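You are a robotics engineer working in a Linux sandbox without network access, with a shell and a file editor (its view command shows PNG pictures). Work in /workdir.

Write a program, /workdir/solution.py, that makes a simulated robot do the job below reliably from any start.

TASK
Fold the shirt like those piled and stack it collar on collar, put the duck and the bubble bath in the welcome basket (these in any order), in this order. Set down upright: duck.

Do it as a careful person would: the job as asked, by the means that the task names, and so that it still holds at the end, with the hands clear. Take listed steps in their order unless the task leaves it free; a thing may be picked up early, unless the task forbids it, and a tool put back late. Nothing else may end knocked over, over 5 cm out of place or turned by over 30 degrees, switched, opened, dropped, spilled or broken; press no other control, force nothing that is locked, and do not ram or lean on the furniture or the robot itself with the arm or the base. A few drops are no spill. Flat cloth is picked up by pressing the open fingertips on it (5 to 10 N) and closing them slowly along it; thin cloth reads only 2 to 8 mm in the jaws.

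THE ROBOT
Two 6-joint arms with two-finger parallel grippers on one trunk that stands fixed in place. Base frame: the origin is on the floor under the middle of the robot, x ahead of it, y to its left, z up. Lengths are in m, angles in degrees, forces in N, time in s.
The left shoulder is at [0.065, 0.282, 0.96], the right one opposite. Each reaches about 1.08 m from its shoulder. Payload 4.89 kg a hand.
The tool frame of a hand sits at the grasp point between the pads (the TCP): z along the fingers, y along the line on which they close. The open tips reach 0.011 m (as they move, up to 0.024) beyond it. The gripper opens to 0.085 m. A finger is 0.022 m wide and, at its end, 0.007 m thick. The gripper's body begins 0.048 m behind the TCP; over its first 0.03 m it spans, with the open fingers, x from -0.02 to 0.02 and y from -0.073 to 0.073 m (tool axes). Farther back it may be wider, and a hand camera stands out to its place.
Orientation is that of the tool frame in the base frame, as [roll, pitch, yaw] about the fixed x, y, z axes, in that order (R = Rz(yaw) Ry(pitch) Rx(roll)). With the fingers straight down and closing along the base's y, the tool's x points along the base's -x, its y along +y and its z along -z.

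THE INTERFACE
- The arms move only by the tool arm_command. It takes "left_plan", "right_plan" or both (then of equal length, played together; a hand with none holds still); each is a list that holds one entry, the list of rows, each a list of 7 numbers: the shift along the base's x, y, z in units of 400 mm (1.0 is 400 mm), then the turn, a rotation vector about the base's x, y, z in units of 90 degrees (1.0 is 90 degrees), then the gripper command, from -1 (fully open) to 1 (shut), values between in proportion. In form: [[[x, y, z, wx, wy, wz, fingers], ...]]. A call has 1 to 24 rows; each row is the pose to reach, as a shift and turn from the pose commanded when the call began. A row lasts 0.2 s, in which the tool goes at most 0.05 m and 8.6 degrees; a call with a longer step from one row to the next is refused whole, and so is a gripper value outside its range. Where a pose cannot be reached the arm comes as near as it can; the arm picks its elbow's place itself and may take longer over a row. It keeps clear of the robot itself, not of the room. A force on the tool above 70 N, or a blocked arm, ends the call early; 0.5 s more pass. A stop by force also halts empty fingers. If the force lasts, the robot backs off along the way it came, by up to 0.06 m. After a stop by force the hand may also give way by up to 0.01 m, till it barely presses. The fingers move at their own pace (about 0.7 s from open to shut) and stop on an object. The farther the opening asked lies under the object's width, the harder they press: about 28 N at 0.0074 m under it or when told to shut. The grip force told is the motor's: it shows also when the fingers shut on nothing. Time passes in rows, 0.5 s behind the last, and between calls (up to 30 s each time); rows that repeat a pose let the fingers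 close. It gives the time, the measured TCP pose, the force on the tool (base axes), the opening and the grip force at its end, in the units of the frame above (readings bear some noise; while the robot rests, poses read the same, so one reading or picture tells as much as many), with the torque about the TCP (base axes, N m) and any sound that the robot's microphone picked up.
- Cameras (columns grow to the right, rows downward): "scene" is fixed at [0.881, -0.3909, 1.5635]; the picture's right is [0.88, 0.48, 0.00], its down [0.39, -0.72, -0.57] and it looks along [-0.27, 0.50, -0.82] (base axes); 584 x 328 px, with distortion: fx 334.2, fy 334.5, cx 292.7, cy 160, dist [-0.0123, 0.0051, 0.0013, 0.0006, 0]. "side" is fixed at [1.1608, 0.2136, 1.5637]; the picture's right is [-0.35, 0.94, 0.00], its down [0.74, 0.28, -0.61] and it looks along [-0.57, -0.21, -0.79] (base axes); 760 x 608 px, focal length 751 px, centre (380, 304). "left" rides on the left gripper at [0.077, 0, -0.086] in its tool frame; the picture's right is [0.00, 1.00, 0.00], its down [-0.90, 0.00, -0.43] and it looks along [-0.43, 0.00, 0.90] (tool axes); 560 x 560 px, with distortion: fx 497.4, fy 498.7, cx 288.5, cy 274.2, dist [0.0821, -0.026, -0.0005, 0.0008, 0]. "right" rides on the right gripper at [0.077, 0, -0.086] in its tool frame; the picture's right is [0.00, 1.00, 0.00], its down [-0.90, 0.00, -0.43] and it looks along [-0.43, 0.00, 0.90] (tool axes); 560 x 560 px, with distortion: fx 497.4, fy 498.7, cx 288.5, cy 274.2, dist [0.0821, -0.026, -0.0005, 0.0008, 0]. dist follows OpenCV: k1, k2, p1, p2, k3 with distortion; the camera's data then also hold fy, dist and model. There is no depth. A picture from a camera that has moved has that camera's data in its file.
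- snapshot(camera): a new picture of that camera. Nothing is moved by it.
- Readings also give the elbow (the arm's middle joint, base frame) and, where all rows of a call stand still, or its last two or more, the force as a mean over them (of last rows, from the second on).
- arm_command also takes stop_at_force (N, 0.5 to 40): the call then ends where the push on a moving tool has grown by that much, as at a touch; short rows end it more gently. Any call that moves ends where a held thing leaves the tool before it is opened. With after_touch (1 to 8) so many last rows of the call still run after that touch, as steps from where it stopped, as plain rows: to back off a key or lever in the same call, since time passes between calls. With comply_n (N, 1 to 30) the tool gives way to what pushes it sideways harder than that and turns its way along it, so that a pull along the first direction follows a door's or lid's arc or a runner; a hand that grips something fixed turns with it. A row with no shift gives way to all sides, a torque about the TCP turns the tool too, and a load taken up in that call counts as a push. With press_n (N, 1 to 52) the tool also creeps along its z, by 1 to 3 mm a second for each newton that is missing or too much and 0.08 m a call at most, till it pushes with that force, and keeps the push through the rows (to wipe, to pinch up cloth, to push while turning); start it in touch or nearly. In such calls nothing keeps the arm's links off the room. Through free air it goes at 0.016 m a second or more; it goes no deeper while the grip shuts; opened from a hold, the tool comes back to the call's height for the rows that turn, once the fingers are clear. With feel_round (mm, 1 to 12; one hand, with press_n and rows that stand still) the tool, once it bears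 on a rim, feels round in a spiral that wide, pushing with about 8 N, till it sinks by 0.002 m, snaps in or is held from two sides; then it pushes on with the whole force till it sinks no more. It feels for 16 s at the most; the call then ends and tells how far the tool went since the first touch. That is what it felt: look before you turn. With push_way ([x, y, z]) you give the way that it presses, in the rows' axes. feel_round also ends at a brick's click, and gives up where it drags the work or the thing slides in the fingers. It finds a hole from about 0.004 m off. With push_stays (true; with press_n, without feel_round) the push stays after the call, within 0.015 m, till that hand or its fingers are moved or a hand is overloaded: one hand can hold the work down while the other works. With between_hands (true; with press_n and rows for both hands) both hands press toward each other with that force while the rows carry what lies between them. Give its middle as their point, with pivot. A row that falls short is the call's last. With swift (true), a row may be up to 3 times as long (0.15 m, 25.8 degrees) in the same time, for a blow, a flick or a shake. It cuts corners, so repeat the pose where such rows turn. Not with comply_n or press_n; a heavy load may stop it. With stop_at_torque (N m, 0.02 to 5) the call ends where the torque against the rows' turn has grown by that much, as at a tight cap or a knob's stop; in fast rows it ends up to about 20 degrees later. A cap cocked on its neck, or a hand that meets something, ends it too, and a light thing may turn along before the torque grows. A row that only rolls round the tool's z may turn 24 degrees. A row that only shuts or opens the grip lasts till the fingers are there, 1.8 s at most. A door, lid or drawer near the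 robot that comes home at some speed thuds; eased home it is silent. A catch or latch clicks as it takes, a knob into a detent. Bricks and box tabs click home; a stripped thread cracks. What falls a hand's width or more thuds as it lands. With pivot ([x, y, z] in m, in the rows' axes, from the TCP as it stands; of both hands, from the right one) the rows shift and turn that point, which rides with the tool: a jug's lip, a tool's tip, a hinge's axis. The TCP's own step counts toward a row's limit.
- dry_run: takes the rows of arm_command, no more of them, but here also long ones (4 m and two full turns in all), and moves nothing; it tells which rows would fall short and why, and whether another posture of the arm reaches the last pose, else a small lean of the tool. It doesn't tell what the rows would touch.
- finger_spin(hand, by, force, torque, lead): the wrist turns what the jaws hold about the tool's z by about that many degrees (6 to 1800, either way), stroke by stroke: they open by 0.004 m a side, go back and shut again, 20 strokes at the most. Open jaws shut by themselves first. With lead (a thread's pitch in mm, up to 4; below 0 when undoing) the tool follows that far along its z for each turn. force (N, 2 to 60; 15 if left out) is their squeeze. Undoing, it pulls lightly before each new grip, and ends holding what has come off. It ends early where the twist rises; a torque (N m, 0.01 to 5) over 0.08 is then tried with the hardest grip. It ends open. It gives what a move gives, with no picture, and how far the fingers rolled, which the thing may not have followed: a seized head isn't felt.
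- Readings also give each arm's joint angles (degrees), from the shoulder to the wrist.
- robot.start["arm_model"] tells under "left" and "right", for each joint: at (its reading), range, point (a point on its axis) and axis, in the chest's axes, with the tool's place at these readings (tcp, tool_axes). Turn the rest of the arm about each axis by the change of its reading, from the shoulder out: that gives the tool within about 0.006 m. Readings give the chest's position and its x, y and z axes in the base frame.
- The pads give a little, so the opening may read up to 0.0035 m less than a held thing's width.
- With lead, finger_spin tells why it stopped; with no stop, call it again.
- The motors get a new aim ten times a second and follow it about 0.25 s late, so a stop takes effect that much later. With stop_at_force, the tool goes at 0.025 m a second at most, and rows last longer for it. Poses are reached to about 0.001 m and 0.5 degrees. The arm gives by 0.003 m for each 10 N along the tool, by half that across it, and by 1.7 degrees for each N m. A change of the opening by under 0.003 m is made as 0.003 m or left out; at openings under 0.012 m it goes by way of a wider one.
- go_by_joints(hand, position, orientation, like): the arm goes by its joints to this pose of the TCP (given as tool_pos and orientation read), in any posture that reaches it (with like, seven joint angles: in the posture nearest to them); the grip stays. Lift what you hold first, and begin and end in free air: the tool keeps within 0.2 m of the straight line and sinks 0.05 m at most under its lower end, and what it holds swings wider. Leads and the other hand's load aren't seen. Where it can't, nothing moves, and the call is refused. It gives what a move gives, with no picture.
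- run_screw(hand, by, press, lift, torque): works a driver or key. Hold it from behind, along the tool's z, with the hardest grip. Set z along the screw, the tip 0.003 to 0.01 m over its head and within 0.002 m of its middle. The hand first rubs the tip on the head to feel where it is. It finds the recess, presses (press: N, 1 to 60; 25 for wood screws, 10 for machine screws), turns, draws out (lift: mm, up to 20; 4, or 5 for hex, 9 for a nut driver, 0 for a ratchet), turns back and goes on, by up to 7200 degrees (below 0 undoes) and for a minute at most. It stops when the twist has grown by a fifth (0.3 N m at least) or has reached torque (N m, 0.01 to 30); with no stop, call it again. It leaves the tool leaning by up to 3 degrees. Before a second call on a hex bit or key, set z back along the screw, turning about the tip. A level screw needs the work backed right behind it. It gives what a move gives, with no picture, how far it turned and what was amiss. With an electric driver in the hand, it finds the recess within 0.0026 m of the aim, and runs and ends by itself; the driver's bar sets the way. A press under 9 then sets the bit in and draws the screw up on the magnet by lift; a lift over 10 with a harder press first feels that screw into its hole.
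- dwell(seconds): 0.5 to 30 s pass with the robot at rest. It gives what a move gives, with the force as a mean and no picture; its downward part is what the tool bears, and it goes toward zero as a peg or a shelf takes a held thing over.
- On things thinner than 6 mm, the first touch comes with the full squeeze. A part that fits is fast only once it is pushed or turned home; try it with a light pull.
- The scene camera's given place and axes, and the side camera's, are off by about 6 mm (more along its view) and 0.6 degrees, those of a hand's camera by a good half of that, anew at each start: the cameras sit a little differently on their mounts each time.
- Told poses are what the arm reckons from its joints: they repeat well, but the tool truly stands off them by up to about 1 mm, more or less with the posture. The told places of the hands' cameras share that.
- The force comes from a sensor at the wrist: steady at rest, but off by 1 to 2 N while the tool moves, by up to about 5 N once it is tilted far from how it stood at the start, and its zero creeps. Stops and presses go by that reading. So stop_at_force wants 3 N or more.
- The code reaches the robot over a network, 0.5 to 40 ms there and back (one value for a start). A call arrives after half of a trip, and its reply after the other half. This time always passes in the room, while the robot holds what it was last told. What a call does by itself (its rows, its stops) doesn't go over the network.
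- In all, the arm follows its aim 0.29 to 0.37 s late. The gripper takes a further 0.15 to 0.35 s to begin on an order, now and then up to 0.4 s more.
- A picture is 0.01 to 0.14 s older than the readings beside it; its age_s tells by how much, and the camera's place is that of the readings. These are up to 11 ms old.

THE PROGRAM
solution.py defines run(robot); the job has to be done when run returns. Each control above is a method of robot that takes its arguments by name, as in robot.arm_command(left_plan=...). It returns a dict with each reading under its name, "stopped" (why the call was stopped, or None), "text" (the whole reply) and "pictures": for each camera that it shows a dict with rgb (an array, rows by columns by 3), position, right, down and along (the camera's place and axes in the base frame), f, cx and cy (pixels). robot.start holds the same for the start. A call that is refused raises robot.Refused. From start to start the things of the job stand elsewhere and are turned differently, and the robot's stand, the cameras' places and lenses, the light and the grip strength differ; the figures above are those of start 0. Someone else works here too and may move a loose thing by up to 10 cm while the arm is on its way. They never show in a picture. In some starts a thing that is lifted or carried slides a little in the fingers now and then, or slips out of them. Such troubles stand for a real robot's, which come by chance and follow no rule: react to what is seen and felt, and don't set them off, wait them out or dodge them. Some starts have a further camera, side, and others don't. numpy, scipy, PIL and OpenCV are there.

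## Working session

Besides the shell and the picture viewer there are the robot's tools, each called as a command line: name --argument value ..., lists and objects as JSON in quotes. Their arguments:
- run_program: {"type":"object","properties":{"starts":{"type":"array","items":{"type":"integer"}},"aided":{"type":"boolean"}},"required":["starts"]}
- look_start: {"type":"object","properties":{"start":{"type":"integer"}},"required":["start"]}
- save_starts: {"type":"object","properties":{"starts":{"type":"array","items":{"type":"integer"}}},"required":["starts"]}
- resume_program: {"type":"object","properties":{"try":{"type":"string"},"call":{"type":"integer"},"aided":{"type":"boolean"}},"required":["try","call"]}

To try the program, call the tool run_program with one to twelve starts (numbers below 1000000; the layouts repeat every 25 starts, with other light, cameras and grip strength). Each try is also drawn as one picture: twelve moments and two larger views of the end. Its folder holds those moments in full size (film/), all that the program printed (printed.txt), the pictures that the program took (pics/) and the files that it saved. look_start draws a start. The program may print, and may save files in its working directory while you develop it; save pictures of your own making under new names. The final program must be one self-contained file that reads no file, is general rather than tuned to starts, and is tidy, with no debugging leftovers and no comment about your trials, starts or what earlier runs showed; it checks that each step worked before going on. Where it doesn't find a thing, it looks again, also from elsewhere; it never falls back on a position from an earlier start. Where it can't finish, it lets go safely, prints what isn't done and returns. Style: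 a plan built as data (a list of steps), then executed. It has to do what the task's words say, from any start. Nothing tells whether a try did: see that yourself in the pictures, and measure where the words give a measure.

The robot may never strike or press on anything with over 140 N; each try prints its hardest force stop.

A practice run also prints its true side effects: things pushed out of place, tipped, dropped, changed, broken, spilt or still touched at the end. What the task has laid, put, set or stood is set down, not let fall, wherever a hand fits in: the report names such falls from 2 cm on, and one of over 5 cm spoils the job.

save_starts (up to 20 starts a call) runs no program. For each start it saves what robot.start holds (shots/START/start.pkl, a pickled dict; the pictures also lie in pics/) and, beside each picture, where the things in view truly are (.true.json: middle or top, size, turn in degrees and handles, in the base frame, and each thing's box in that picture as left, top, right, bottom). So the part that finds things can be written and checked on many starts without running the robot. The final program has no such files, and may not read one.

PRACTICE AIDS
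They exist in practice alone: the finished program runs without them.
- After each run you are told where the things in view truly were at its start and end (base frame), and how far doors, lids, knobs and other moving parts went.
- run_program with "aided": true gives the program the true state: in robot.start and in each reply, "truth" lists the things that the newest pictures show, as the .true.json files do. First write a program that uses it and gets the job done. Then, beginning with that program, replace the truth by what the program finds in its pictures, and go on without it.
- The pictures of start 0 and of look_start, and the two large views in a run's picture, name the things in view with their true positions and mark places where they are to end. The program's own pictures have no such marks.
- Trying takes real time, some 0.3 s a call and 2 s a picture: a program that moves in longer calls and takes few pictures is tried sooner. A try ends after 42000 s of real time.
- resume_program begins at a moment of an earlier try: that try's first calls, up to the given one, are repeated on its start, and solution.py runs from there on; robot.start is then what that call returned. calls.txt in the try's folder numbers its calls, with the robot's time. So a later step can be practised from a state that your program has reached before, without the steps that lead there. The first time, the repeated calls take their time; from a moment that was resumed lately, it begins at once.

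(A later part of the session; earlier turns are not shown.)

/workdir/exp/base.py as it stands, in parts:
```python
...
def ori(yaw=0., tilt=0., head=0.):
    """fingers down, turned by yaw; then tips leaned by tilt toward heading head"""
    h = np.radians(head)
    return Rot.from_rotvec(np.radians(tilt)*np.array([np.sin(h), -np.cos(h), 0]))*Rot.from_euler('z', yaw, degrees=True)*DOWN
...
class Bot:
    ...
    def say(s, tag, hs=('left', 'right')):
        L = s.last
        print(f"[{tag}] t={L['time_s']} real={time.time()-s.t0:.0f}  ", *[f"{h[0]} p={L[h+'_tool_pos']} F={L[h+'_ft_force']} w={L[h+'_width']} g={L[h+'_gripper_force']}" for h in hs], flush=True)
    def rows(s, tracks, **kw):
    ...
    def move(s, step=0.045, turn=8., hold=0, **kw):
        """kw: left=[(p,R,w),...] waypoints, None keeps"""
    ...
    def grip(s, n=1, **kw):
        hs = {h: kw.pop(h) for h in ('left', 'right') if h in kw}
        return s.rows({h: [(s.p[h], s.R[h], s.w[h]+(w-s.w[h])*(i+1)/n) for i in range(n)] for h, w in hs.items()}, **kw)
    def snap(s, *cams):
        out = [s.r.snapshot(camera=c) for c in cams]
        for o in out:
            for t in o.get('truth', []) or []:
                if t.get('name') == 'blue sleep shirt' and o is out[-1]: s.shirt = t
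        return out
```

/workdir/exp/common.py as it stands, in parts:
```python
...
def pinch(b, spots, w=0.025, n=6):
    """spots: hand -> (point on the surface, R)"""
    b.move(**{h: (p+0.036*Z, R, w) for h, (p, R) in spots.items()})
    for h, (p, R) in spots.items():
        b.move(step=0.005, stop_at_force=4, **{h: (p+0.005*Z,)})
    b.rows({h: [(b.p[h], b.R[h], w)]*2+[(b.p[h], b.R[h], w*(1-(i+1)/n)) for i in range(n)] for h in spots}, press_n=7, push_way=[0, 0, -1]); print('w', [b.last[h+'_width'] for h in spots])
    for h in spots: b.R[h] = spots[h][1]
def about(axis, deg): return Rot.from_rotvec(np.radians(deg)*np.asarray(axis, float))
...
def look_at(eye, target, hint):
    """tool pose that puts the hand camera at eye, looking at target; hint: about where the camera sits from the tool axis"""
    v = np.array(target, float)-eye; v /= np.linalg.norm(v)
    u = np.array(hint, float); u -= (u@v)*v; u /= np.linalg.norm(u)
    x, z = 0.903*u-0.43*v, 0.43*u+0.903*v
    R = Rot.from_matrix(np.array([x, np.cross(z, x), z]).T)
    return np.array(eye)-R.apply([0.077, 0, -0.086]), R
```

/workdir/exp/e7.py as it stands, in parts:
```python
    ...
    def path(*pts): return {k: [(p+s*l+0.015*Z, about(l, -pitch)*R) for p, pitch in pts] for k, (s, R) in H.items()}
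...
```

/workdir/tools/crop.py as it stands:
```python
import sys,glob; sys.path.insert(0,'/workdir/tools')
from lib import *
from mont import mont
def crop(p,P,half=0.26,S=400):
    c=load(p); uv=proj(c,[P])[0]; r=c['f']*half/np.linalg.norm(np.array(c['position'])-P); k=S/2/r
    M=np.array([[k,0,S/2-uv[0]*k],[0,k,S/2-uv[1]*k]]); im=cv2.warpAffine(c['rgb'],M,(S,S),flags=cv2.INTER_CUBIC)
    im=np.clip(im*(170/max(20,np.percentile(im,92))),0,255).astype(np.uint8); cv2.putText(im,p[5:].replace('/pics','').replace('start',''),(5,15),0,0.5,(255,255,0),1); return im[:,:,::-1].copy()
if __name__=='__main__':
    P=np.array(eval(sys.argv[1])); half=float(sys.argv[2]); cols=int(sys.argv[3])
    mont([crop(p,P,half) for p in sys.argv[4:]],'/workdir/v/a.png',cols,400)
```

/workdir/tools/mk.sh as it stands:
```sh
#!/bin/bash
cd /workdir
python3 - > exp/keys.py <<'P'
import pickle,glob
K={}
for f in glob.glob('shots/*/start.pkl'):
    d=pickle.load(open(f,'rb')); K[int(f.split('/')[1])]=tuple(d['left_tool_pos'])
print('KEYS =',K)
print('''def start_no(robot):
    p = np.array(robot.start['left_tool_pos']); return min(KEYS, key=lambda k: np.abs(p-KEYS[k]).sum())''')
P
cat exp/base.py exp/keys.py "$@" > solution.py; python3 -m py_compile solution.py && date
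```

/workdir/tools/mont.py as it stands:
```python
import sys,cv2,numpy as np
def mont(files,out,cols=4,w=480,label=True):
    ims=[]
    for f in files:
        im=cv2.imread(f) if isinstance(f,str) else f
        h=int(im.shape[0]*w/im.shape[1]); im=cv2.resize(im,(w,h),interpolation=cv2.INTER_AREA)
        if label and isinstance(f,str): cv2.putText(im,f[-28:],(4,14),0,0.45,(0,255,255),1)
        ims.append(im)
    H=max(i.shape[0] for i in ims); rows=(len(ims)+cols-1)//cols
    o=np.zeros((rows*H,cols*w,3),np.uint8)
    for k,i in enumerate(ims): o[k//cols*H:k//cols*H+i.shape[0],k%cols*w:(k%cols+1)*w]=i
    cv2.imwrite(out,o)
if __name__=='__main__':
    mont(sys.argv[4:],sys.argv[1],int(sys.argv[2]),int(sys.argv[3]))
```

run_program --starts '[19,44,69,94,119,144,169,194,219,244]' --aided true

```text
start 19: the program ran to its end; ended at 58 s after 29 calls; force stops 0; side effects: none; picture: runs/012_start19/film.png
truly, at the start (base frame, m): blue sleep shirt middle [0.845, -0.185, 0.742], its own corners (two of the hem, then the upper outer ends) [[0.635, -0.041, 0.742], [0.645, -0.342, 0.743], [0.954, -0.411, 0.743], [0.938, 0.049, 0.743]], the middle of its top edge [1.025, -0.179, 0.742], 100% lying open; duck middle [0.694, 0.272, 0.767], turned 102.0 degrees; welcome basket top [0.85, 0.215, 0.747], turned 0.0 degrees; bubble bath middle [0.656, 0.198, 0.786], turned 6.0 degrees; welcome basket middle [0.85, 0.215, 0.775], turned 0.0 degrees
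truly, at the end (base frame, m): blue sleep shirt middle [0.766, -0.511, 0.798], its own corners (two of the hem, then the upper outer ends) [[0.877, -0.453, 0.778], [0.888, -0.507, 0.775], [0.767, -0.492, 0.804], [0.771, -0.546, 0.798]], the middle of its top edge [0.847, -0.525, 0.814], 27% lying open; duck middle [0.694, 0.272, 0.767], turned 102.0 degrees; welcome basket top [0.85, 0.215, 0.747], turned 0.0 degrees; bubble bath middle [0.656, 0.198, 0.786], turned 6.0 degrees; folded blue sleep shirt middle [0.764, -0.505, 0.77], turned -88.0 degrees; folded blue sleep shirt middle [0.772, -0.512, 0.75], turned -90.0 degrees; welcome basket middle [0.85, 0.215, 0.775], turned 0.0 degrees
w [0.0035, 0.0045]
w [0.0061]

start 44: the program ran to its end; ended at 57 s after 29 calls; force stops 0; side effects: none; picture: runs/012_start44/film.png
truly, at the start (base frame, m): blue sleep shirt middle [0.845, -0.185, 0.742], its own corners (two of the hem, then the upper outer ends) [[0.635, -0.041, 0.742], [0.645, -0.342, 0.743], [0.954, -0.411, 0.743], [0.938, 0.049, 0.743]], the middle of its top edge [1.025, -0.179, 0.742], 100% lying open; duck middle [0.694, 0.272, 0.767], turned 102.0 degrees; welcome basket top [0.85, 0.215, 0.747], turned 0.0 degrees; bubble bath middle [0.656, 0.198, 0.786], turned 6.0 degrees; welcome basket middle [0.85, 0.215, 0.775], turned 0.0 degrees
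truly, at the end (base frame, m): blue sleep shirt middle [0.765, -0.525, 0.798], its own corners (two of the hem, then the upper outer ends) [[0.876, -0.46, 0.763], [0.876, -0.525, 0.771], [0.771, -0.518, 0.796], [0.772, -0.564, 0.798]], the middle of its top edge [0.836, -0.552, 0.794], 26% lying open; duck middle [0.694, 0.272, 0.767], turned 102.0 degrees; welcome basket top [0.85, 0.215, 0.747], turned 0.0 degrees; bubble bath middle [0.656, 0.198, 0.786], turned 6.0 degrees; folded blue sleep shirt middle [0.765, -0.505, 0.77], turned -88.0 degrees; folded blue sleep shirt middle [0.772, -0.512, 0.75], turned -90.0 degrees; welcome basket middle [0.85, 0.215, 0.775], turned 0.0 degrees
w [0.0036, 0.0039]
w [0.0076]

start 69: the program ran to its end; ended at 53 s after 29 calls; force stops 0; side effects: none; picture: runs/012_start69/film.png
truly, at the start (base frame, m): blue sleep shirt middle [0.845, -0.185, 0.742], its own corners (two of the hem, then the upper outer ends) [[0.635, -0.041, 0.742], [0.645, -0.342, 0.743], [0.954, -0.411, 0.743], [0.938, 0.049, 0.743]], the middle of its top edge [1.025, -0.179, 0.742], 100% lying open; duck middle [0.694, 0.272, 0.767], turned 102.0 degrees; welcome basket top [0.85, 0.215, 0.747], turned 0.0 degrees; bubble bath middle [0.656, 0.198, 0.786], turned 6.0 degrees; welcome basket middle [0.85, 0.215, 0.775], turned 0.0 degrees
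truly, at the end (base frame, m): blue sleep shirt middle [0.767, -0.506, 0.798], its own corners (two of the hem, then the upper outer ends) [[0.861, -0.402, 0.765], [0.89, -0.476, 0.784], [0.772, -0.485, 0.805], [0.767, -0.55, 0.795]], the middle of its top edge [0.833, -0.544, 0.794], 27% lying open; duck middle [0.694, 0.272, 0.767], turned 102.0 degrees; welcome basket top [0.85, 0.215, 0.747], turned 0.0 degrees; bubble bath middle [0.656, 0.198, 0.786], turned 6.0 degrees; folded blue sleep shirt middle [0.765, -0.505, 0.77], turned -88.0 degrees; folded blue sleep shirt middle [0.772, -0.512, 0.75], turned -90.0 degrees; welcome basket middle [0.85, 0.215, 0.775], turned 0.0 degrees
w [0.0024, 0.0041]
w [0.0055]

start 94: the program ran to its end; ended at 59 s after 29 calls; force stops 0; side effects: none; picture: runs/012_start94/film.png
truly, at the start (base frame, m): blue sleep shirt middle [0.845, -0.185, 0.742], its own corners (two of the hem, then the upper outer ends) [[0.635, -0.041, 0.742], [0.645, -0.342, 0.743], [0.954, -0.411, 0.743], [0.938, 0.049, 0.743]], the middle of its top edge [1.025, -0.179, 0.742], 100% lying open; duck middle [0.694, 0.272, 0.767], turned 102.0 degrees; welcome basket top [0.85, 0.215, 0.747], turned 0.0 degrees; bubble bath middle [0.656, 0.198, 0.786], turned 6.0 degrees; welcome basket middle [0.85, 0.215, 0.775], turned 0.0 degrees
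truly, at the end (base frame, m): blue sleep shirt middle [0.773, -0.5, 0.798], its own corners (two of the hem, then the upper outer ends) [[0.845, -0.407, 0.772], [0.85, -0.462, 0.791], [0.776, -0.489, 0.797], [0.861, -0.444, 0.778]], the middle of its top edge [0.844, -0.531, 0.788], 27% lying open; duck middle [0.694, 0.272, 0.767], turned 102.0 degrees; welcome basket top [0.85, 0.215, 0.747], turned 0.0 degrees; bubble bath middle [0.656, 0.198, 0.786], turned 6.0 degrees; folded blue sleep shirt middle [0.764, -0.505, 0.77], turned -87.0 degrees; folded blue sleep shirt middle [0.771, -0.511, 0.75], turned -90.0 degrees; welcome basket middle [0.85, 0.215, 0.775], turned 0.0 degrees
w [0.0042, 0.0042]
w [0.0068]

start 119: the program ran to its end; ended at 54 s after 29 calls; force stops 0; side effects: none; picture: runs/012_start119/film.png
truly, at the start (base frame, m): blue sleep shirt middle [0.845, -0.185, 0.742], its own corners (two of the hem, then the upper outer ends) [[0.635, -0.041, 0.742], [0.645, -0.342, 0.743], [0.954, -0.411, 0.743], [0.938, 0.049, 0.743]], the middle of its top edge [1.025, -0.179, 0.742], 100% lying open; duck middle [0.694, 0.272, 0.767], turned 102.0 degrees; welcome basket top [0.85, 0.215, 0.747], turned 0.0 degrees; bubble bath middle [0.656, 0.198, 0.786], turned 6.0 degrees; welcome basket middle [0.85, 0.215, 0.775], turned 0.0 degrees
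truly, at the end (base frame, m): blue sleep shirt middle [0.803, -0.501, 0.796], its own corners (two of the hem, then the upper outer ends) [[0.865, -0.41, 0.76], [0.885, -0.487, 0.752], [0.889, -0.547, 0.747], [0.883, -0.432, 0.774]], the middle of its top edge [0.85, -0.471, 0.802], 25% lying open; duck middle [0.694, 0.272, 0.767], turned 102.0 degrees; welcome basket top [0.85, 0.215, 0.747], turned 0.0 degrees; bubble bath middle [0.656, 0.198, 0.786], turned 6.0 degrees; folded blue sleep shirt middle [0.765, -0.506, 0.77], turned -88.0 degrees; folded blue sleep shirt middle [0.772, -0.512, 0.75], turned -91.0 degrees; welcome basket middle [0.85, 0.215, 0.775], turned 0.0 degrees
w [0.0035, 0.0035]
w [0.0035]

start 144: the program ran to its end; ended at 52 s after 23 calls; force stops 0; side effects: none; picture: runs/012_start144/film.png
truly, at the start (base frame, m): blue sleep shirt middle [0.845, -0.185, 0.742], its own corners (two of the hem, then the upper outer ends) [[0.635, -0.041, 0.742], [0.645, -0.342, 0.743], [0.954, -0.411, 0.743], [0.938, 0.049, 0.743]], the middle of its top edge [1.025, -0.179, 0.742], 100% lying open; duck middle [0.694, 0.272, 0.767], turned 102.0 degrees; welcome basket top [0.85, 0.215, 0.747], turned 0.0 degrees; bubble bath middle [0.656, 0.198, 0.786], turned 6.0 degrees; welcome basket middle [0.85, 0.215, 0.775], turned 0.0 degrees
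truly, at the end (base frame, m): blue sleep shirt middle [0.762, -0.515, 0.798], its own corners (two of the hem, then the upper outer ends) [[0.875, -0.46, 0.78], [0.876, -0.516, 0.783], [0.771, -0.502, 0.798], [0.767, -0.556, 0.802]], the middle of its top edge [0.846, -0.543, 0.818], 25% lying open; duck middle [0.694, 0.272, 0.767], turned 102.0 degrees; welcome basket top [0.85, 0.215, 0.747], turned 0.0 degrees; bubble bath middle [0.656, 0.198, 0.786], turned 6.0 degrees; folded blue sleep shirt middle [0.765, -0.506, 0.77], turned -88.0 degrees; folded blue sleep shirt middle [0.772, -0.512, 0.75], turned -90.0 degrees; welcome basket middle [0.85, 0.215, 0.775], turned 0.0 degrees
w [0.0039, 0.0036]
w [0.0067]

start 169: the program ran to its end; ended at 52 s after 29 calls; force stops 0; side effects: none; picture: runs/012_start169/film.png
truly, at the start (base frame, m): blue sleep shirt middle [0.845, -0.185, 0.742], its own corners (two of the hem, then the upper outer ends) [[0.635, -0.041, 0.742], [0.645, -0.342, 0.743], [0.954, -0.411, 0.743], [0.938, 0.049, 0.743]], the middle of its top edge [1.025, -0.179, 0.742], 100% lying open; duck middle [0.694, 0.272, 0.767], turned 102.0 degrees; welcome basket top [0.85, 0.215, 0.747], turned 0.0 degrees; bubble bath middle [0.656, 0.198, 0.786], turned 6.0 degrees; welcome basket middle [0.85, 0.215, 0.775], turned 0.0 degrees
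truly, at the end (base frame, m): blue sleep shirt middle [0.772, -0.518, 0.797], its own corners (two of the hem, then the upper outer ends) [[0.875, -0.444, 0.777], [0.871, -0.546, 0.773], [0.884, -0.562, 0.773], [0.773, -0.558, 0.8]], the middle of its top edge [0.841, -0.548, 0.797], 28% lying open; duck middle [0.694, 0.272, 0.767], turned 102.0 degrees; welcome basket top [0.85, 0.215, 0.747], turned 0.0 degrees; bubble bath middle [0.656, 0.198, 0.786], turned 6.0 degrees; folded blue sleep shirt middle [0.765, -0.506, 0.77], turned -88.0 degrees; folded blue sleep shirt middle [0.773, -0.512, 0.75], turned -91.0 degrees; welcome basket middle [0.85, 0.215, 0.775], turned 0.0 degrees
w [0.0024, 0.0028]
w [0.0071]

start 194: the program ran to its end; ended at 55 s after 26 calls; force stops 0; side effects: none; picture: runs/012_start194/film.png
truly, at the start (base frame, m): blue sleep shirt middle [0.845, -0.185, 0.742], its own corners (two of the hem, then the upper outer ends) [[0.635, -0.041, 0.742], [0.645, -0.342, 0.743], [0.954, -0.411, 0.743], [0.938, 0.049, 0.743]], the middle of its top edge [1.025, -0.179, 0.742], 100% lying open; duck middle [0.694, 0.272, 0.767], turned 102.0 degrees; welcome basket top [0.85, 0.215, 0.747], turned 0.0 degrees; bubble bath middle [0.656, 0.198, 0.786], turned 6.0 degrees
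truly, at the end (base frame, m): blue sleep shirt middle [0.696, -0.152, 0.758], its own corners (two of the hem, then the upper outer ends) [[0.737, -0.112, 0.742], [0.776, -0.181, 0.742], [0.712, -0.125, 0.761], [0.709, -0.19, 0.77]], the middle of its top edge [0.787, -0.153, 0.747], 26% lying open; duck middle [0.694, 0.272, 0.767], turned 102.0 degrees; welcome basket top [0.85, 0.215, 0.747], turned 0.0 degrees; bubble bath middle [0.656, 0.198, 0.786], turned 6.0 degrees; welcome basket middle [0.85, 0.215, 0.775], turned 0.0 degrees
w [0.0032, 0.0038]
w [0.0066]

start 219: the program ran to its end; ended at 54 s after 26 calls; force stops 0; side effects: none; picture: runs/012_start219/film.png
truly, at the start (base frame, m): blue sleep shirt middle [0.845, -0.185, 0.742], its own corners (two of the hem, then the upper outer ends) [[0.635, -0.041, 0.742], [0.645, -0.342, 0.743], [0.954, -0.411, 0.743], [0.938, 0.049, 0.743]], the middle of its top edge [1.025, -0.179, 0.742], 100% lying open; duck middle [0.694, 0.272, 0.767], turned 102.0 degrees; welcome basket top [0.85, 0.215, 0.747], turned 0.0 degrees; bubble bath middle [0.656, 0.198, 0.786], turned 6.0 degrees; folded blue sleep shirt middle [0.768, -0.507, 0.77], turned -88.0 degrees; folded blue sleep shirt middle [0.775, -0.513, 0.75], turned -91.0 degrees; welcome basket middle [0.85, 0.215, 0.775], turned 0.0 degrees
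truly, at the end (base frame, m): blue sleep shirt middle [0.711, -0.145, 0.753], its own corners (two of the hem, then the upper outer ends) [[0.786, -0.068, 0.753], [0.76, -0.174, 0.741], [0.75, -0.14, 0.746], [0.772, -0.118, 0.755]], the middle of its top edge [0.81, -0.154, 0.742], 32% lying open; duck middle [0.694, 0.272, 0.767], turned 102.0 degrees; welcome basket top [0.85, 0.215, 0.747], turned 0.0 degrees; bubble bath middle [0.656, 0.198, 0.786], turned 6.0 degrees; welcome basket middle [0.85, 0.215, 0.775], turned 0.0 degrees
w [0.0038, 0.0032]
w [0.0063, 0.0059]

start 244: the program ran to its end; ended at 56 s after 29 calls; force stops 0; side effects: none; picture: runs/012_start244/film.png
truly, at the start (base frame, m): blue sleep shirt middle [0.845, -0.185, 0.742], its own corners (two of the hem, then the upper outer ends) [[0.635, -0.041, 0.742], [0.645, -0.342, 0.743], [0.954, -0.411, 0.743], [0.938, 0.049, 0.743]], the middle of its top edge [1.025, -0.179, 0.742], 100% lying open; duck middle [0.694, 0.272, 0.767], turned 102.0 degrees; welcome basket top [0.85, 0.215, 0.747], turned 0.0 degrees; bubble bath middle [0.656, 0.198, 0.786], turned 6.0 degrees; welcome basket middle [0.85, 0.215, 0.775], turned 0.0 degrees
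truly, at the end (base frame, m): blue sleep shirt middle [0.702, -0.151, 0.754], its own corners (two of the hem, then the upper outer ends) [[0.778, -0.094, 0.755], [0.781, -0.189, 0.743], [0.748, -0.17, 0.75], [0.743, -0.156, 0.757]], the middle of its top edge [0.794, -0.145, 0.742], 30% lying open; duck middle [0.694, 0.272, 0.767], turned 102.0 degrees; welcome basket top [0.85, 0.215, 0.747], turned 0.0 degrees; bubble bath middle [0.656, 0.198, 0.786], turned 6.0 degrees; welcome basket middle [0.85, 0.215, 0.775], turned 0.0 degrees
w [0.0028, 0.0031]
w [0.0067, 0.0064]
```

```bash
cd /workdir; python3 tools/top.py 0.17 0.80 $(for s in 19 44 69 94 119 144 169; do echo runs/012_start$s; done) >/dev/null; cp v/a.png v/b.png; python3 tools/top.py 0.17 0.755 runs/012_start194 runs/012_start219 runs/012_start244;  python3 - <<'E'
import cv2,numpy as np
a=cv2.imread('v/a.png'); b=cv2.imread('v/b.png'); t=[b[i*500:(i+1)*500,j*500:(j+1)*500] for i in range(2) for j in range(4)][:7]+[a[:500,j*500:(j+1)*500] for j in range(3)]
t=[cv2.resize(x,(380,380),interpolation=cv2.INTER_AREA) for x in t]; cv2.imwrite('v/b.png',np.vstack([np.hstack(t[:5]),np.hstack(t[5:])]))
E
python3 tools/crop.py "[0.85,-0.2,0.85]" 0.22 4 $(for s in 19 44 169 194; do ls runs/012_start$s/pics/02[34]*s*.png; done)
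```

```text
012_start194 0.179x0.176 fill 0.90
012_start219 0.193x0.212 fill 0.85
012_start244 0.185x0.202 fill 0.86
```

View /workdir/v/b.png

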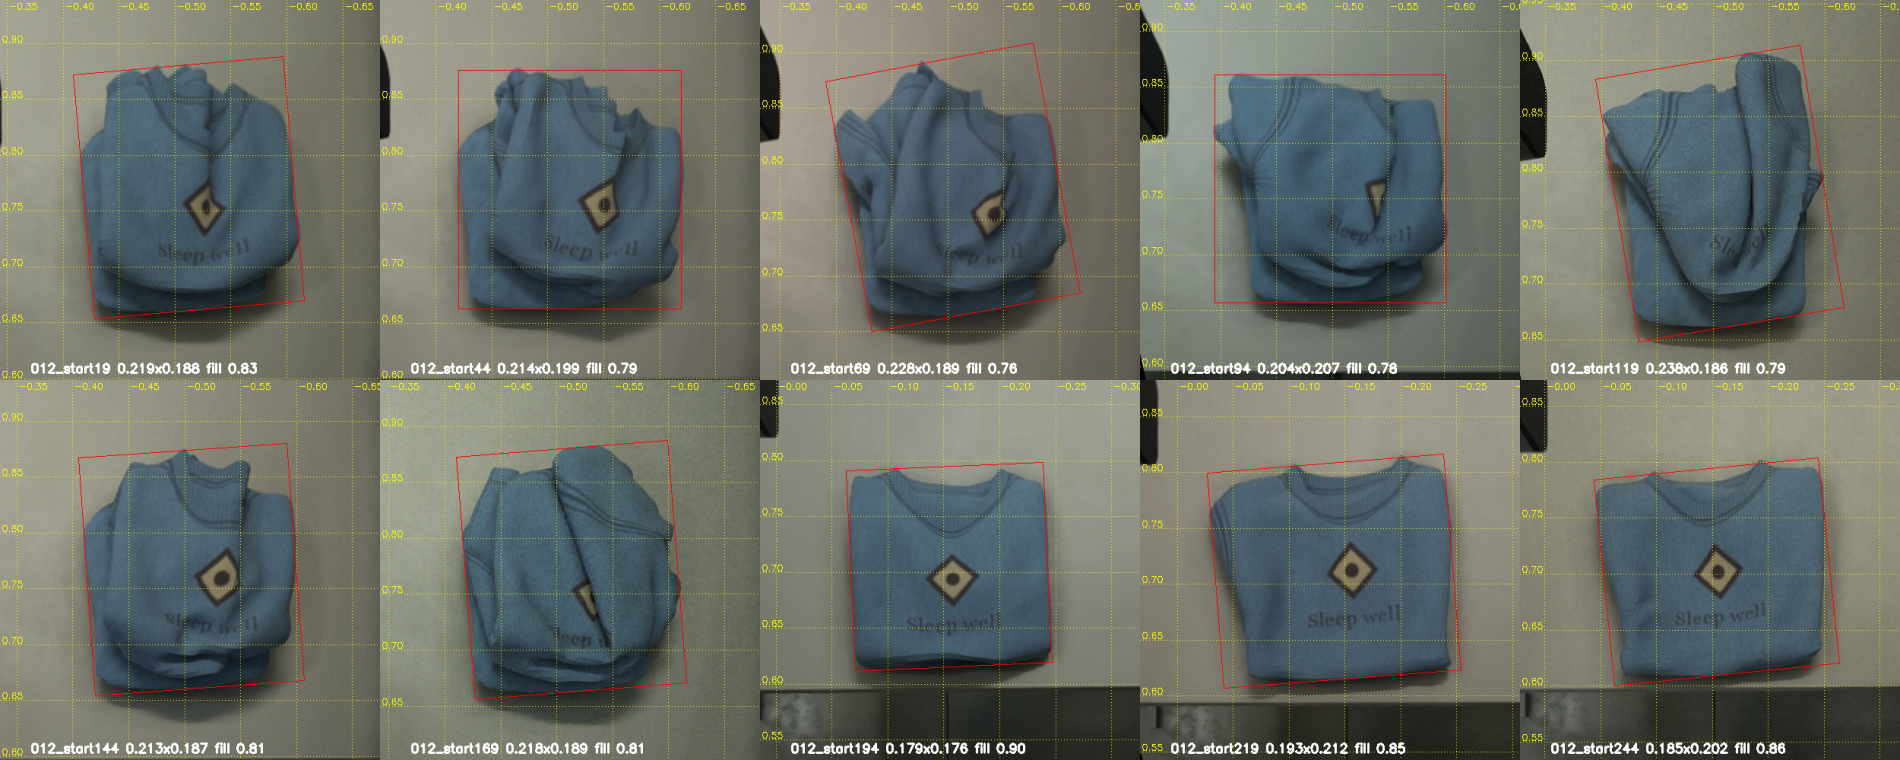

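View /workdir/v/a.png

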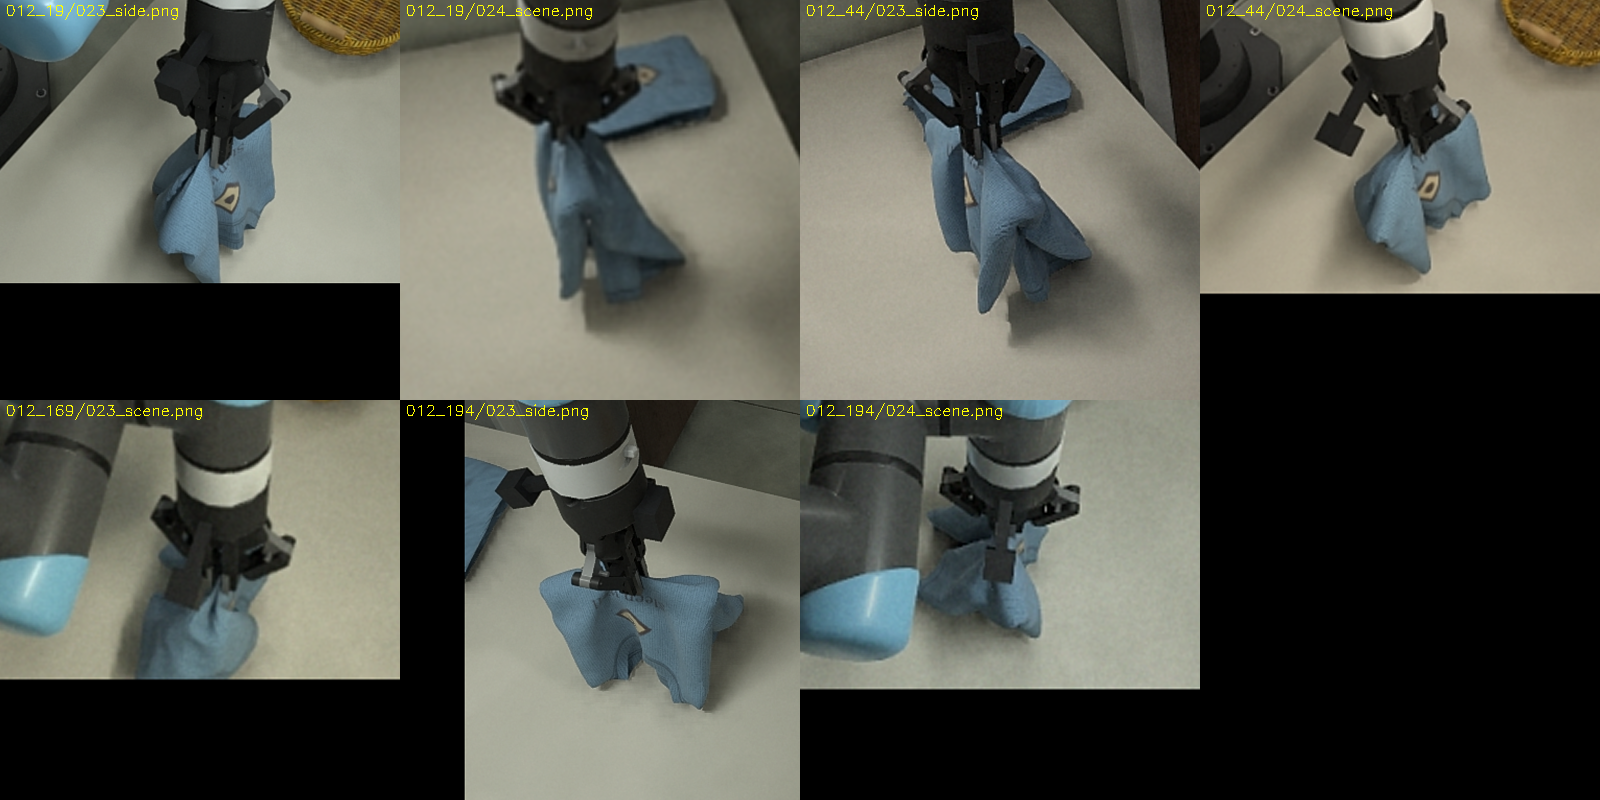

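```bash
cd /workdir; tail -5 runs/012_start194/calls.txt; cat > exp/see.py <<'E'

def project(c, P):
    P = np.asarray(P, float); q = (P.reshape(-1, 3)-c['position'])@np.array([c['right'], c['down'], c['along']]).T
    D = c.get('dist', [0]*5); z = np.maximum(q[:, 2], 1e-3); x = q[:, 0]/z; y = q[:, 1]/z; r = np.minimum(x*x+y*y, 1.5)
    k = 1+D[0]*r+D[1]*r*r
    u = x*k+2*D[2]*x*y+D[3]*(r+2*x*x); v = y*k+D[2]*(r+2*y*y)+2*D[3]*x*y
    return np.stack([c['f']*u+c['cx'], c.get('fy', c['f'])*v+c['cy']], -1).reshape(P.shape[:-1]+(2,))
def rect_of(pic, near, z, half=0.2, res=0.001):
    xs = np.arange(near[0]-half, near[0]+half, res); ys = np.arange(near[1]-half, near[1]+half, res)
    uv = project(pic, np.stack(np.broadcast_arrays(xs[:, None], ys[None, :], z), -1)).astype(np.float32)
    im = cv2.remap(np.asarray(pic['rgb']), uv[..., 0], uv[..., 1], cv2.INTER_LINEAR).astype(np.float32)+4
    m = ((np.log(im[..., 2]/im[..., 0]) > 0.22) & (im.sum(-1) > 52)).astype(np.uint8)
    n, lab, st, ce = cv2.connectedComponentsWithStats(m); k = 1+np.argmax(st[1:, 4])
    cn = max(cv2.findContours((lab == k).astype(np.uint8), 0, 1)[0], key=len)[:, 0]
    P = np.c_[xs[cn[:, 1]], ys[cn[:, 0]]]
    best = None
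    for d in np.arange(-44, 45, 0.5):
        a = np.array([np.cos(np.radians(d)), np.sin(np.radians(d))]); Q = P@np.array([a, [-a[1], a[0]]]).T
        lo, hi = Q.min(0), Q.max(0); sc = np.minimum(np.minimum(Q-lo, hi-Q).min(1), 0.02).mean()
        if best is None or sc < best[0]: best = (sc, d, (lo+hi)/2@np.array([a, [-a[1], a[0]]]), hi-lo)
    print('rect', np.round(best[2], 3), best[1], np.round(best[3], 3), 'fill %.2f' % (cv2.contourArea(cn)*res*res/np.prod(best[3])))
    return np.r_[best[2], TZ], best[1], best[3]
def axes(yaw):
    a = np.array([np.cos(np.radians(yaw)), np.sin(np.radians(yaw)), 0]); return a, np.cross(Z, a)
E
cat > exp/e8.py <<'E'

def run(robot):
    b = Bot(robot)
    C, yaw, size = rect_of(b.snap('right')[0]['pictures']['right'], [0.7, -0.15], 0.757)
    P = np.array([0.768, -0.507, TZ]); py = 2.; ax, lx = axes(py)
    G = P+0.225*ax
    a, l = axes(yaw); off = 0.01*a-0.015*l
    R = ori(135+yaw, 33, -45+yaw)
    b.move(right=(C+off+0.1*Z, R, 0.085))
    b.move(right=(C+off+0.06*Z,)); b.move(step=0.005, stop_at_force=4, right=(C+off+0.01*Z,)); b.say('touch', ['right']); b.snap('side')
    z = b.p['right'][2]; T = about(Z, py-yaw)
    mid = np.array([G[0], -0.33, z]); end = G+T.apply(off); end[2] = z
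    b.move(step=0.025, right=[(mid, T*R), (end, T*R)], press_n=4, push_way=[0, 0, -1]); b.say('slid', ['right']); b.snap('side', 'scene')
    b.move(right=(b.p['right']+0.08*Z,))
    b.move(right=([0.84, -0.42, 1.07], ori(0, 20, -45)))
    C, yaw, size = rect_of(b.snap('right')[0]['pictures']['right'], G+0.04*ax, 0.757, half=0.15)
E
tools/mk.sh exp/common.py exp/see.py exp/e8.py
```

```text
22 51.3 s arm_command
23 54.6 s arm_command
24 54.6 s snapshot
25 54.6 s snapshot
26 54.7 s snapshot
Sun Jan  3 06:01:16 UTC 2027
```

resume_program --try "runs/012_start194" --call 26 --aided true

```text
start 194: the program ran to its end; ended at 73 s after 11 calls; force stops 0; side effects: none; picture: runs/013_start194/film.png
truly, at the start (base frame, m): blue sleep shirt middle [0.845, -0.185, 0.742], its own corners (two of the hem, then the upper outer ends) [[0.635, -0.041, 0.742], [0.645, -0.342, 0.743], [0.954, -0.411, 0.743], [0.938, 0.049, 0.743]], the middle of its top edge [1.025, -0.179, 0.742], 100% lying open; duck middle [0.694, 0.272, 0.767], turned 102.0 degrees; welcome basket top [0.85, 0.215, 0.747], turned 0.0 degrees; bubble bath middle [0.656, 0.198, 0.786], turned 6.0 degrees
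truly, at the end (base frame, m): blue sleep shirt middle [0.984, -0.491, 0.755], its own corners (two of the hem, then the upper outer ends) [[1.018, -0.417, 0.742], [1.065, -0.519, 0.742], [0.999, -0.466, 0.751], [0.998, -0.53, 0.768]], the middle of its top edge [1.077, -0.494, 0.749], 28% lying open; duck middle [0.694, 0.272, 0.767], turned 102.0 degrees; welcome basket top [0.85, 0.215, 0.747], turned 0.0 degrees; bubble bath middle [0.656, 0.198, 0.786], turned 6.0 degrees; folded blue sleep shirt middle [0.768, -0.507, 0.77], turned -88.0 degrees; folded blue sleep shirt middle [0.775, -0.513, 0.75], turned -91.0 degrees; welcome basket middle [0.85, 0.215, 0.775], turned 0.0 degrees
rect [ 0.704 -0.155] 2.5 [0.178 0.176] fill 0.90
[touch] t=62.4 real=23   r p=[0.7146, -0.1695, 0.763] F=[-0.5, 0.0, 3.9] w=0.0851 g=0.4
[slid] t=67.3 real=71   r p=[1.0036, -0.5146, 0.7624] F=[-0.7, 1.2, 3.4] w=0.0858 g=0.8
rect [ 0.987 -0.488] 6.0 [0.18  0.197] fill 0.85
```

```bash
cd /workdir; cat runs/013_start194/calls.txt | tail -12; ls runs/013_start194/pics/*.png | tr '\n' ' '; python3 - <<'E'
import sys,glob; sys.path.insert(0,'tools')
from lib import *
from mont import mont
from crop import crop
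f=sorted(glob.glob('runs/013_start194/pics/*.png'))
ims=[crop([p for p in f if 'side' in p][-2],np.array([0.72,-0.17,0.78]),0.2),crop([p for p in f if 'side' in p][-1],np.array([0.95,-0.5,0.78]),0.25),crop([p for p in f if 'scene' in p][-1],np.array([0.95,-0.5,0.78]),0.25),crop(f[-1],np.array([0.95,-0.5,0.76]),0.2)]
mont(ims,'v/a.png',4,400)
E
```

```text
26 54.7 s snapshot
27 54.7 s snapshot
28 59.0 s arm_command
29 59.9 s arm_command
30 62.4 s arm_command
31 62.4 s snapshot
32 67.3 s arm_command
33 67.3 s snapshot
34 67.3 s snapshot
35 68.4 s arm_command
36 72.7 s arm_command
37 72.7 s snapshot
runs/013_start194/pics/035_right.png runs/013_start194/pics/036_right.png runs/013_start194/pics/041_side.png runs/013_start194/pics/044_side.png runs/013_start194/pics/045_scene.png runs/013_start194/pics/049_right.png 
```

View /workdir/v/a.png

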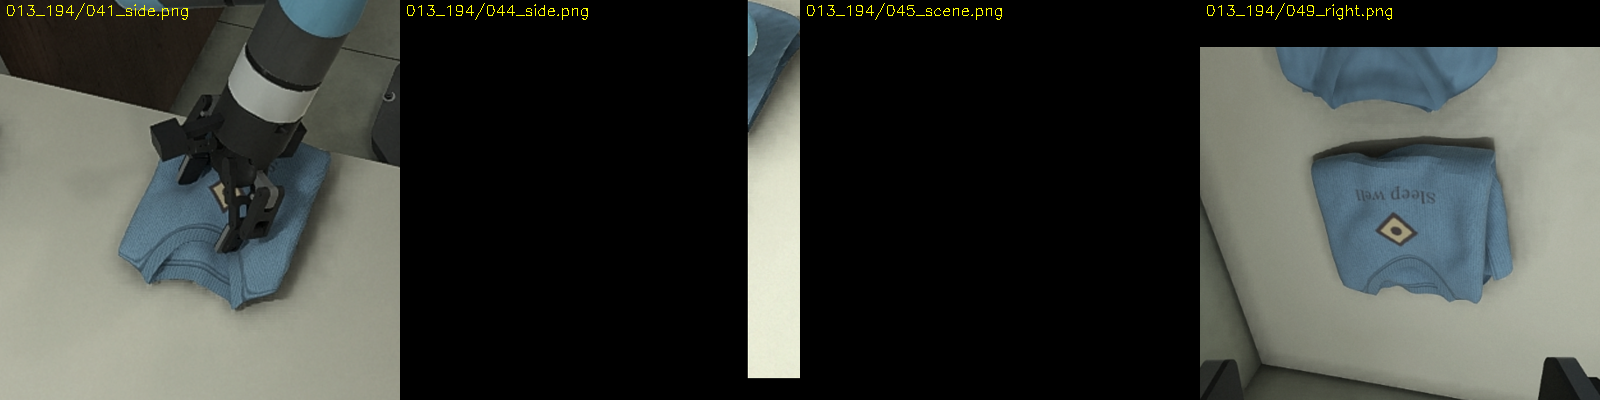

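```bash
cd /workdir; cat > exp/e9.py <<'E'

def run(robot):
    b = Bot(robot)
    P = np.array([0.768, -0.507, TZ]); py = 2.; ax, lx = axes(py)
    yaw = 4.; a, l = axes(yaw); F = np.array([0.899, -0.503, TZ])
    R = ori(yaw+90, 22, yaw-90); w = 0.05; d = 0.032
    b.move(left=([0.6, 0.0, 0.95], ori(0), 0.085), right=(F+d*a+0.12*Z, R, w))
    p, Rl = look_at([0.62, -0.12, 0.95], [0.85, -0.5, 0.78], [0, 0, 1]); b.move(left=(p, Rl))
    pinch(b, {'right': (F+d*a+0.02*Z, R)}, w, n=2); b.say('pinched', ['right']); b.snap('left')
    T = about(Z, py-yaw); E = P+(-0.1+d-0.01)*ax
    b.move(step=0.02, right=[(F+d*a+0.06*Z,), (F+(d-0.03)*a+0.095*Z, T*R)]); b.snap('left')
    b.move(step=0.02, right=[(E+0.07*ax+0.09*Z,)]); b.snap('left')
    b.move(step=0.02, right=[(E+0.068*Z,)]); b.say('down', ['right']); b.snap('left')
    b.grip(right=w); b.snap('left')
    b.move(step=0.03, right=(E+0.15*Z,))
    b.move(right=([0.66, -0.42, 1.07], ori(0, 15, -90), 0.085))
    b.snap('left', 'right')
E
tools/mk.sh exp/common.py exp/see.py exp/e9.py
```

```text
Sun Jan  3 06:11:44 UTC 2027
```

resume_program --try "runs/013_start194" --call 37 --aided true

```text
start 194: the program ran to its end; ended at 98 s after 18 calls; force stops 0; side effects: bubble bath is still touched; picture: runs/014_start194/film.png
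truly, at the start (base frame, m): blue sleep shirt middle [0.845, -0.185, 0.742], its own corners (two of the hem, then the upper outer ends) [[0.635, -0.041, 0.742], [0.645, -0.342, 0.743], [0.954, -0.411, 0.743], [0.938, 0.049, 0.743]], the middle of its top edge [1.025, -0.179, 0.742], 100% lying open; duck middle [0.694, 0.272, 0.767], turned 102.0 degrees; welcome basket top [0.85, 0.215, 0.747], turned 0.0 degrees; bubble bath middle [0.656, 0.198, 0.786], turned 6.0 degrees
truly, at the end (base frame, m): blue sleep shirt middle [0.743, -0.503, 0.782], its own corners (two of the hem, then the upper outer ends) [[0.785, -0.44, 0.742], [0.834, -0.539, 0.742], [0.757, -0.48, 0.784], [0.754, -0.541, 0.799]], the middle of its top edge [0.826, -0.508, 0.766], 26% lying open; duck middle [0.694, 0.272, 0.767], turned 102.0 degrees; welcome basket top [0.85, 0.215, 0.747], turned 0.0 degrees; bubble bath middle [0.657, 0.197, 0.786], turned 6.0 degrees; folded blue sleep shirt middle [0.639, -0.514, 0.77], turned -86.0 degrees; folded blue sleep shirt middle [0.678, -0.517, 0.75], turned -90.0 degrees; welcome basket middle [0.85, 0.215, 0.775], turned 0.0 degrees
STOPPED 79.6 row 15 (left hand): the arm was blocked (forearm on something outside
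w [0.0077]
[pinched] t=85.1 real=51   r p=[0.9312, -0.5005, 0.773] F=[0.9, 0.1, 7.4] w=0.0077 g=33.8
[down] t=90.7 real=116   r p=[0.6923, -0.5099, 0.8128] F=[7.1, 0.2, 18.3] w=0.0077 g=33.2
SHORT right [0.002 0.    0.006]
SHORT right [-0.003 -0.001 -0.011]
```

```bash
cd /workdir; python3 tools/crop.py "[0.82,-0.5,0.78]" 0.2 4 $(ls runs/014_start194/pics/*left.png | tail -6) $(ls runs/014_start194/pics/*right.png | tail -1)
```

```text
(no output)
```

View /workdir/v/a.png

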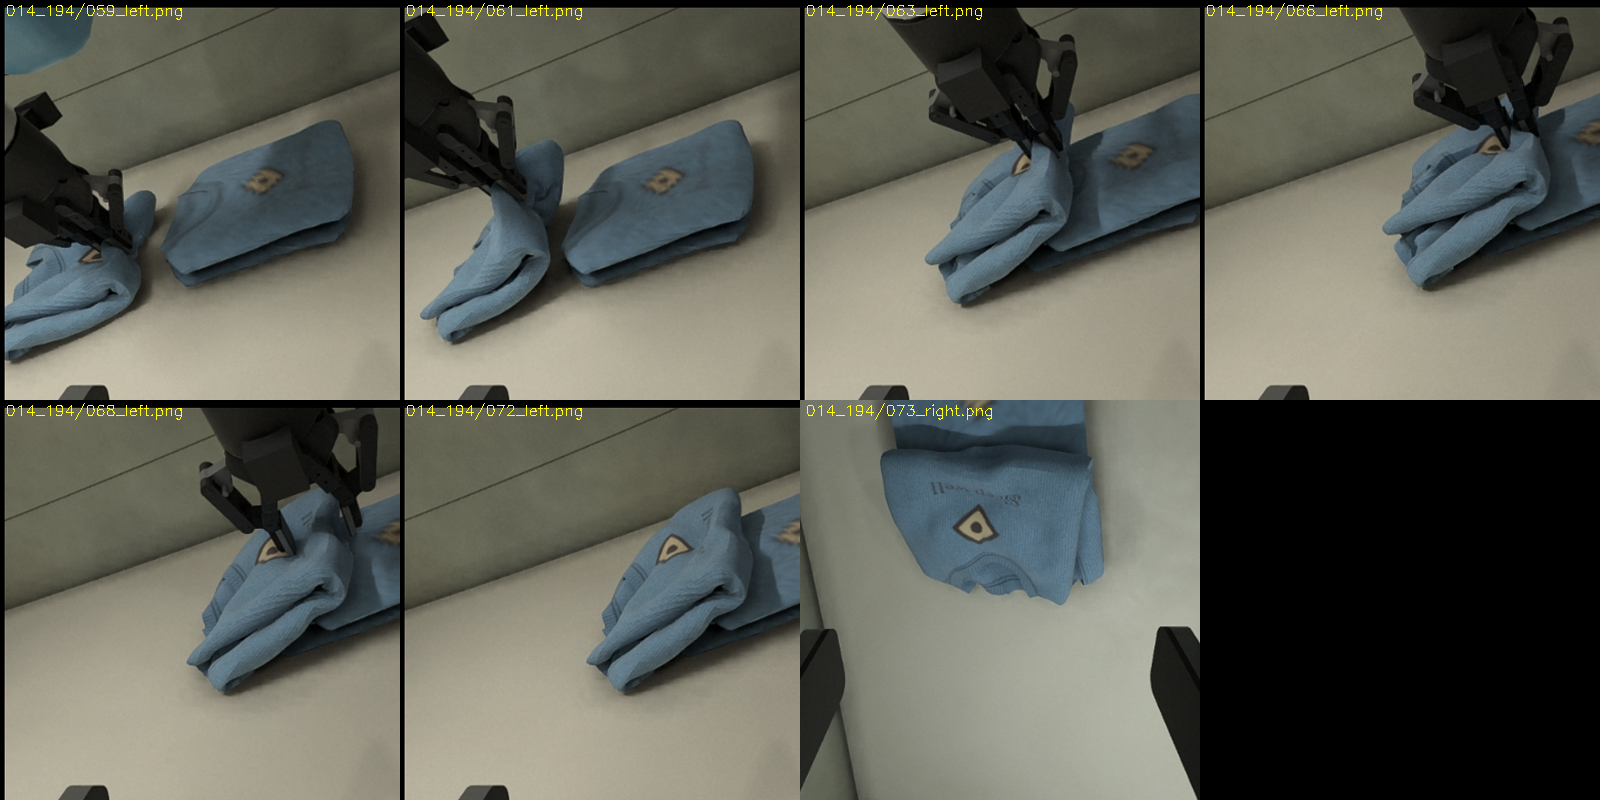

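```bash
cd /workdir; mkdir -p q; cat >> exp/common.py <<'E'
def pop():
    import os, glob
    for f in sorted(glob.glob('/workdir/q/*.todo')):
        try: os.rename(f, f[:-5]+'.done')
        except OSError: continue
        v = eval(open(f[:-5]+'.done').read()); print(v); return v
E
cat > tools/q.sh <<'E'
#!/bin/bash
rm -f /workdir/q/*; i=10; for v in "$@"; do echo "dict($v)" > /workdir/q/$i.todo; i=$((i+1)); done
E
chmod +x tools/q.sh
cat > exp/e10.py <<'E'

def run(robot):
    b = Bot(robot); V = pop()
    C, yaw, size = np.array([0.704, -0.155, TZ]), 2.5, [0.178, 0.176]; a, l = axes(yaw)
    P = np.array([0.768, -0.507, TZ]); ax, lx = axes(2.)
    w = V.get('w', 0.08); d = V.get('d', 0.)
    R = ori(yaw+90, 20, yaw-90) if V['ridge'] == 'y' else ori(yaw, 0, 0)
    b.move(left=([0.5, 0.08, 0.92], ori(-62, 45, -62), 0.085), right=(C+d*a+0.12*Z, R, w))
    pinch(b, {'right': (C+d*a+0.022*Z, R)}, w, n=2); b.say('pinched', ['right']); b.snap('left')
    R2 = R if V['ridge'] == 'y' else about(a, -15)*R
    if d == 0:
        b.move(step=0.025, right=[(C+0.16*Z,), (P+0.16*Z, R2)]); b.snap('left')
        b.move(step=0.02, right=(P+0.11*Z,)); b.snap('left')
        b.move(step=0.01, stop_at_force=4, right=(P+0.055*Z,)); b.say('down', ['right']); b.snap('left')
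        b.rows({'right': [(b.p['right'], b.R['right'], 0.085)]}, press_n=3, push_way=[0, 0, -1]); b.snap('left')
        b.move(step=0.03, right=(P+0.15*Z,))
    else:
        h = 0.04+size[0]/2-d-w/2+0.035; Rp = about(l, -V.get('pitch', 0))*R
        b.move(step=0.025, right=[(C+d*a+h*Z, Rp), (P+0.09*ax+h*Z,)]); b.snap('left')
        b.move(step=0.02, right=(P+0.02*ax+(h-0.04)*Z,)); b.snap('left')
        b.move(step=0.02, right=(P+d*ax+0.085*Z, R)); b.move(step=0.01, stop_at_force=4, right=(P+d*ax+0.055*Z,)); b.say('down', ['right']); b.snap('left')
        b.rows({'right': [(b.p['right'], b.R['right'], 0.085)]}, press_n=3, push_way=[0, 0, -1]); b.snap('left')
        b.move(step=0.03, right=(P+d*ax+0.15*Z,))
    b.move(right=([0.66, -0.42, 1.07], ori(0, 15, -90), 0.085))
    b.snap('left', 'right')
E
tools/q.sh "ridge='y'" "ridge='x'" "ridge='y',d=-0.04"; tools/mk.sh exp/common.py exp/see.py exp/e10.py
```

```text
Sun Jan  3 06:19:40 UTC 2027
```

resume_program --try "runs/012_start194" --call 26

```text
start 194: the program ran to its end; ended at 81 s after 17 calls; force stops 0; side effects: none; picture: runs/015_start194/film.png
truly, at the start (base frame, m): blue sleep shirt middle [0.845, -0.185, 0.742], its own corners (two of the hem, then the upper outer ends) [[0.635, -0.041, 0.742], [0.645, -0.342, 0.743], [0.954, -0.411, 0.743], [0.938, 0.049, 0.743]], the middle of its top edge [1.025, -0.179, 0.742], 100% lying open; duck middle [0.694, 0.272, 0.767], turned 102.0 degrees; welcome basket top [0.85, 0.215, 0.747], turned 0.0 degrees; bubble bath middle [0.656, 0.198, 0.786], turned 6.0 degrees
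truly, at the end (base frame, m): blue sleep shirt middle [0.766, -0.509, 0.801], its own corners (two of the hem, then the upper outer ends) [[0.799, -0.445, 0.789], [0.811, -0.537, 0.782], [0.772, -0.482, 0.816], [0.774, -0.545, 0.824]], the middle of its top edge [0.83, -0.507, 0.799], 21% lying open; duck middle [0.694, 0.272, 0.767], turned 102.0 degrees; welcome basket top [0.85, 0.215, 0.747], turned 0.0 degrees; bubble bath middle [0.656, 0.198, 0.786], turned 6.0 degrees; folded blue sleep shirt middle [0.768, -0.507, 0.77], turned -88.0 degrees; folded blue sleep shirt middle [0.775, -0.513, 0.75], turned -91.0 degrees; welcome basket middle [0.85, 0.215, 0.775], turned 0.0 degrees
{'ridge': 'y'}
w [0.0129]
[pinched] t=65.8 real=79   r p=[0.7046, -0.1542, 0.7738] F=[-1.4, -0.6, 8.0] w=0.0129 g=35.3
[down] t=74.3 real=209   r p=[0.7681, -0.5081, 0.8176] F=[0.3, -0.1, 2.9] w=0.0123 g=34.7
```

resume_program --try "runs/012_start194" --call 26

```text
start 194: the program ran to its end; ended at 80 s after 17 calls; force stops 0; side effects: none; picture: runs/016_start194/film.png
truly, at the start (base frame, m): blue sleep shirt middle [0.845, -0.185, 0.742], its own corners (two of the hem, then the upper outer ends) [[0.635, -0.041, 0.742], [0.645, -0.342, 0.743], [0.954, -0.411, 0.743], [0.938, 0.049, 0.743]], the middle of its top edge [1.025, -0.179, 0.742], 100% lying open; duck middle [0.694, 0.272, 0.767], turned 102.0 degrees; welcome basket top [0.85, 0.215, 0.747], turned 0.0 degrees; bubble bath middle [0.656, 0.198, 0.786], turned 6.0 degrees
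truly, at the end (base frame, m): blue sleep shirt middle [0.762, -0.519, 0.805], its own corners (two of the hem, then the upper outer ends) [[0.849, -0.495, 0.782], [0.842, -0.522, 0.792], [0.777, -0.499, 0.805], [0.775, -0.54, 0.815]], the middle of its top edge [0.854, -0.507, 0.812], 19% lying open; duck middle [0.694, 0.272, 0.767], turned 102.0 degrees; welcome basket top [0.85, 0.215, 0.747], turned 0.0 degrees; bubble bath middle [0.656, 0.198, 0.786], turned 6.0 degrees; folded blue sleep shirt middle [0.768, -0.507, 0.77], turned -88.0 degrees; folded blue sleep shirt middle [0.775, -0.513, 0.75], turned -91.0 degrees; welcome basket middle [0.85, 0.215, 0.775], turned 0.0 degrees
{'ridge': 'x'}
w [0.014]
[pinched] t=66.8 real=97   r p=[0.7044, -0.1545, 0.7741] F=[0.1, 0.5, 7.6] w=0.014 g=32.6
[down] t=75.0 real=234   r p=[0.7678, -0.5076, 0.8252] F=[0.1, -0.6, 2.6] w=0.0136 g=30.7
```

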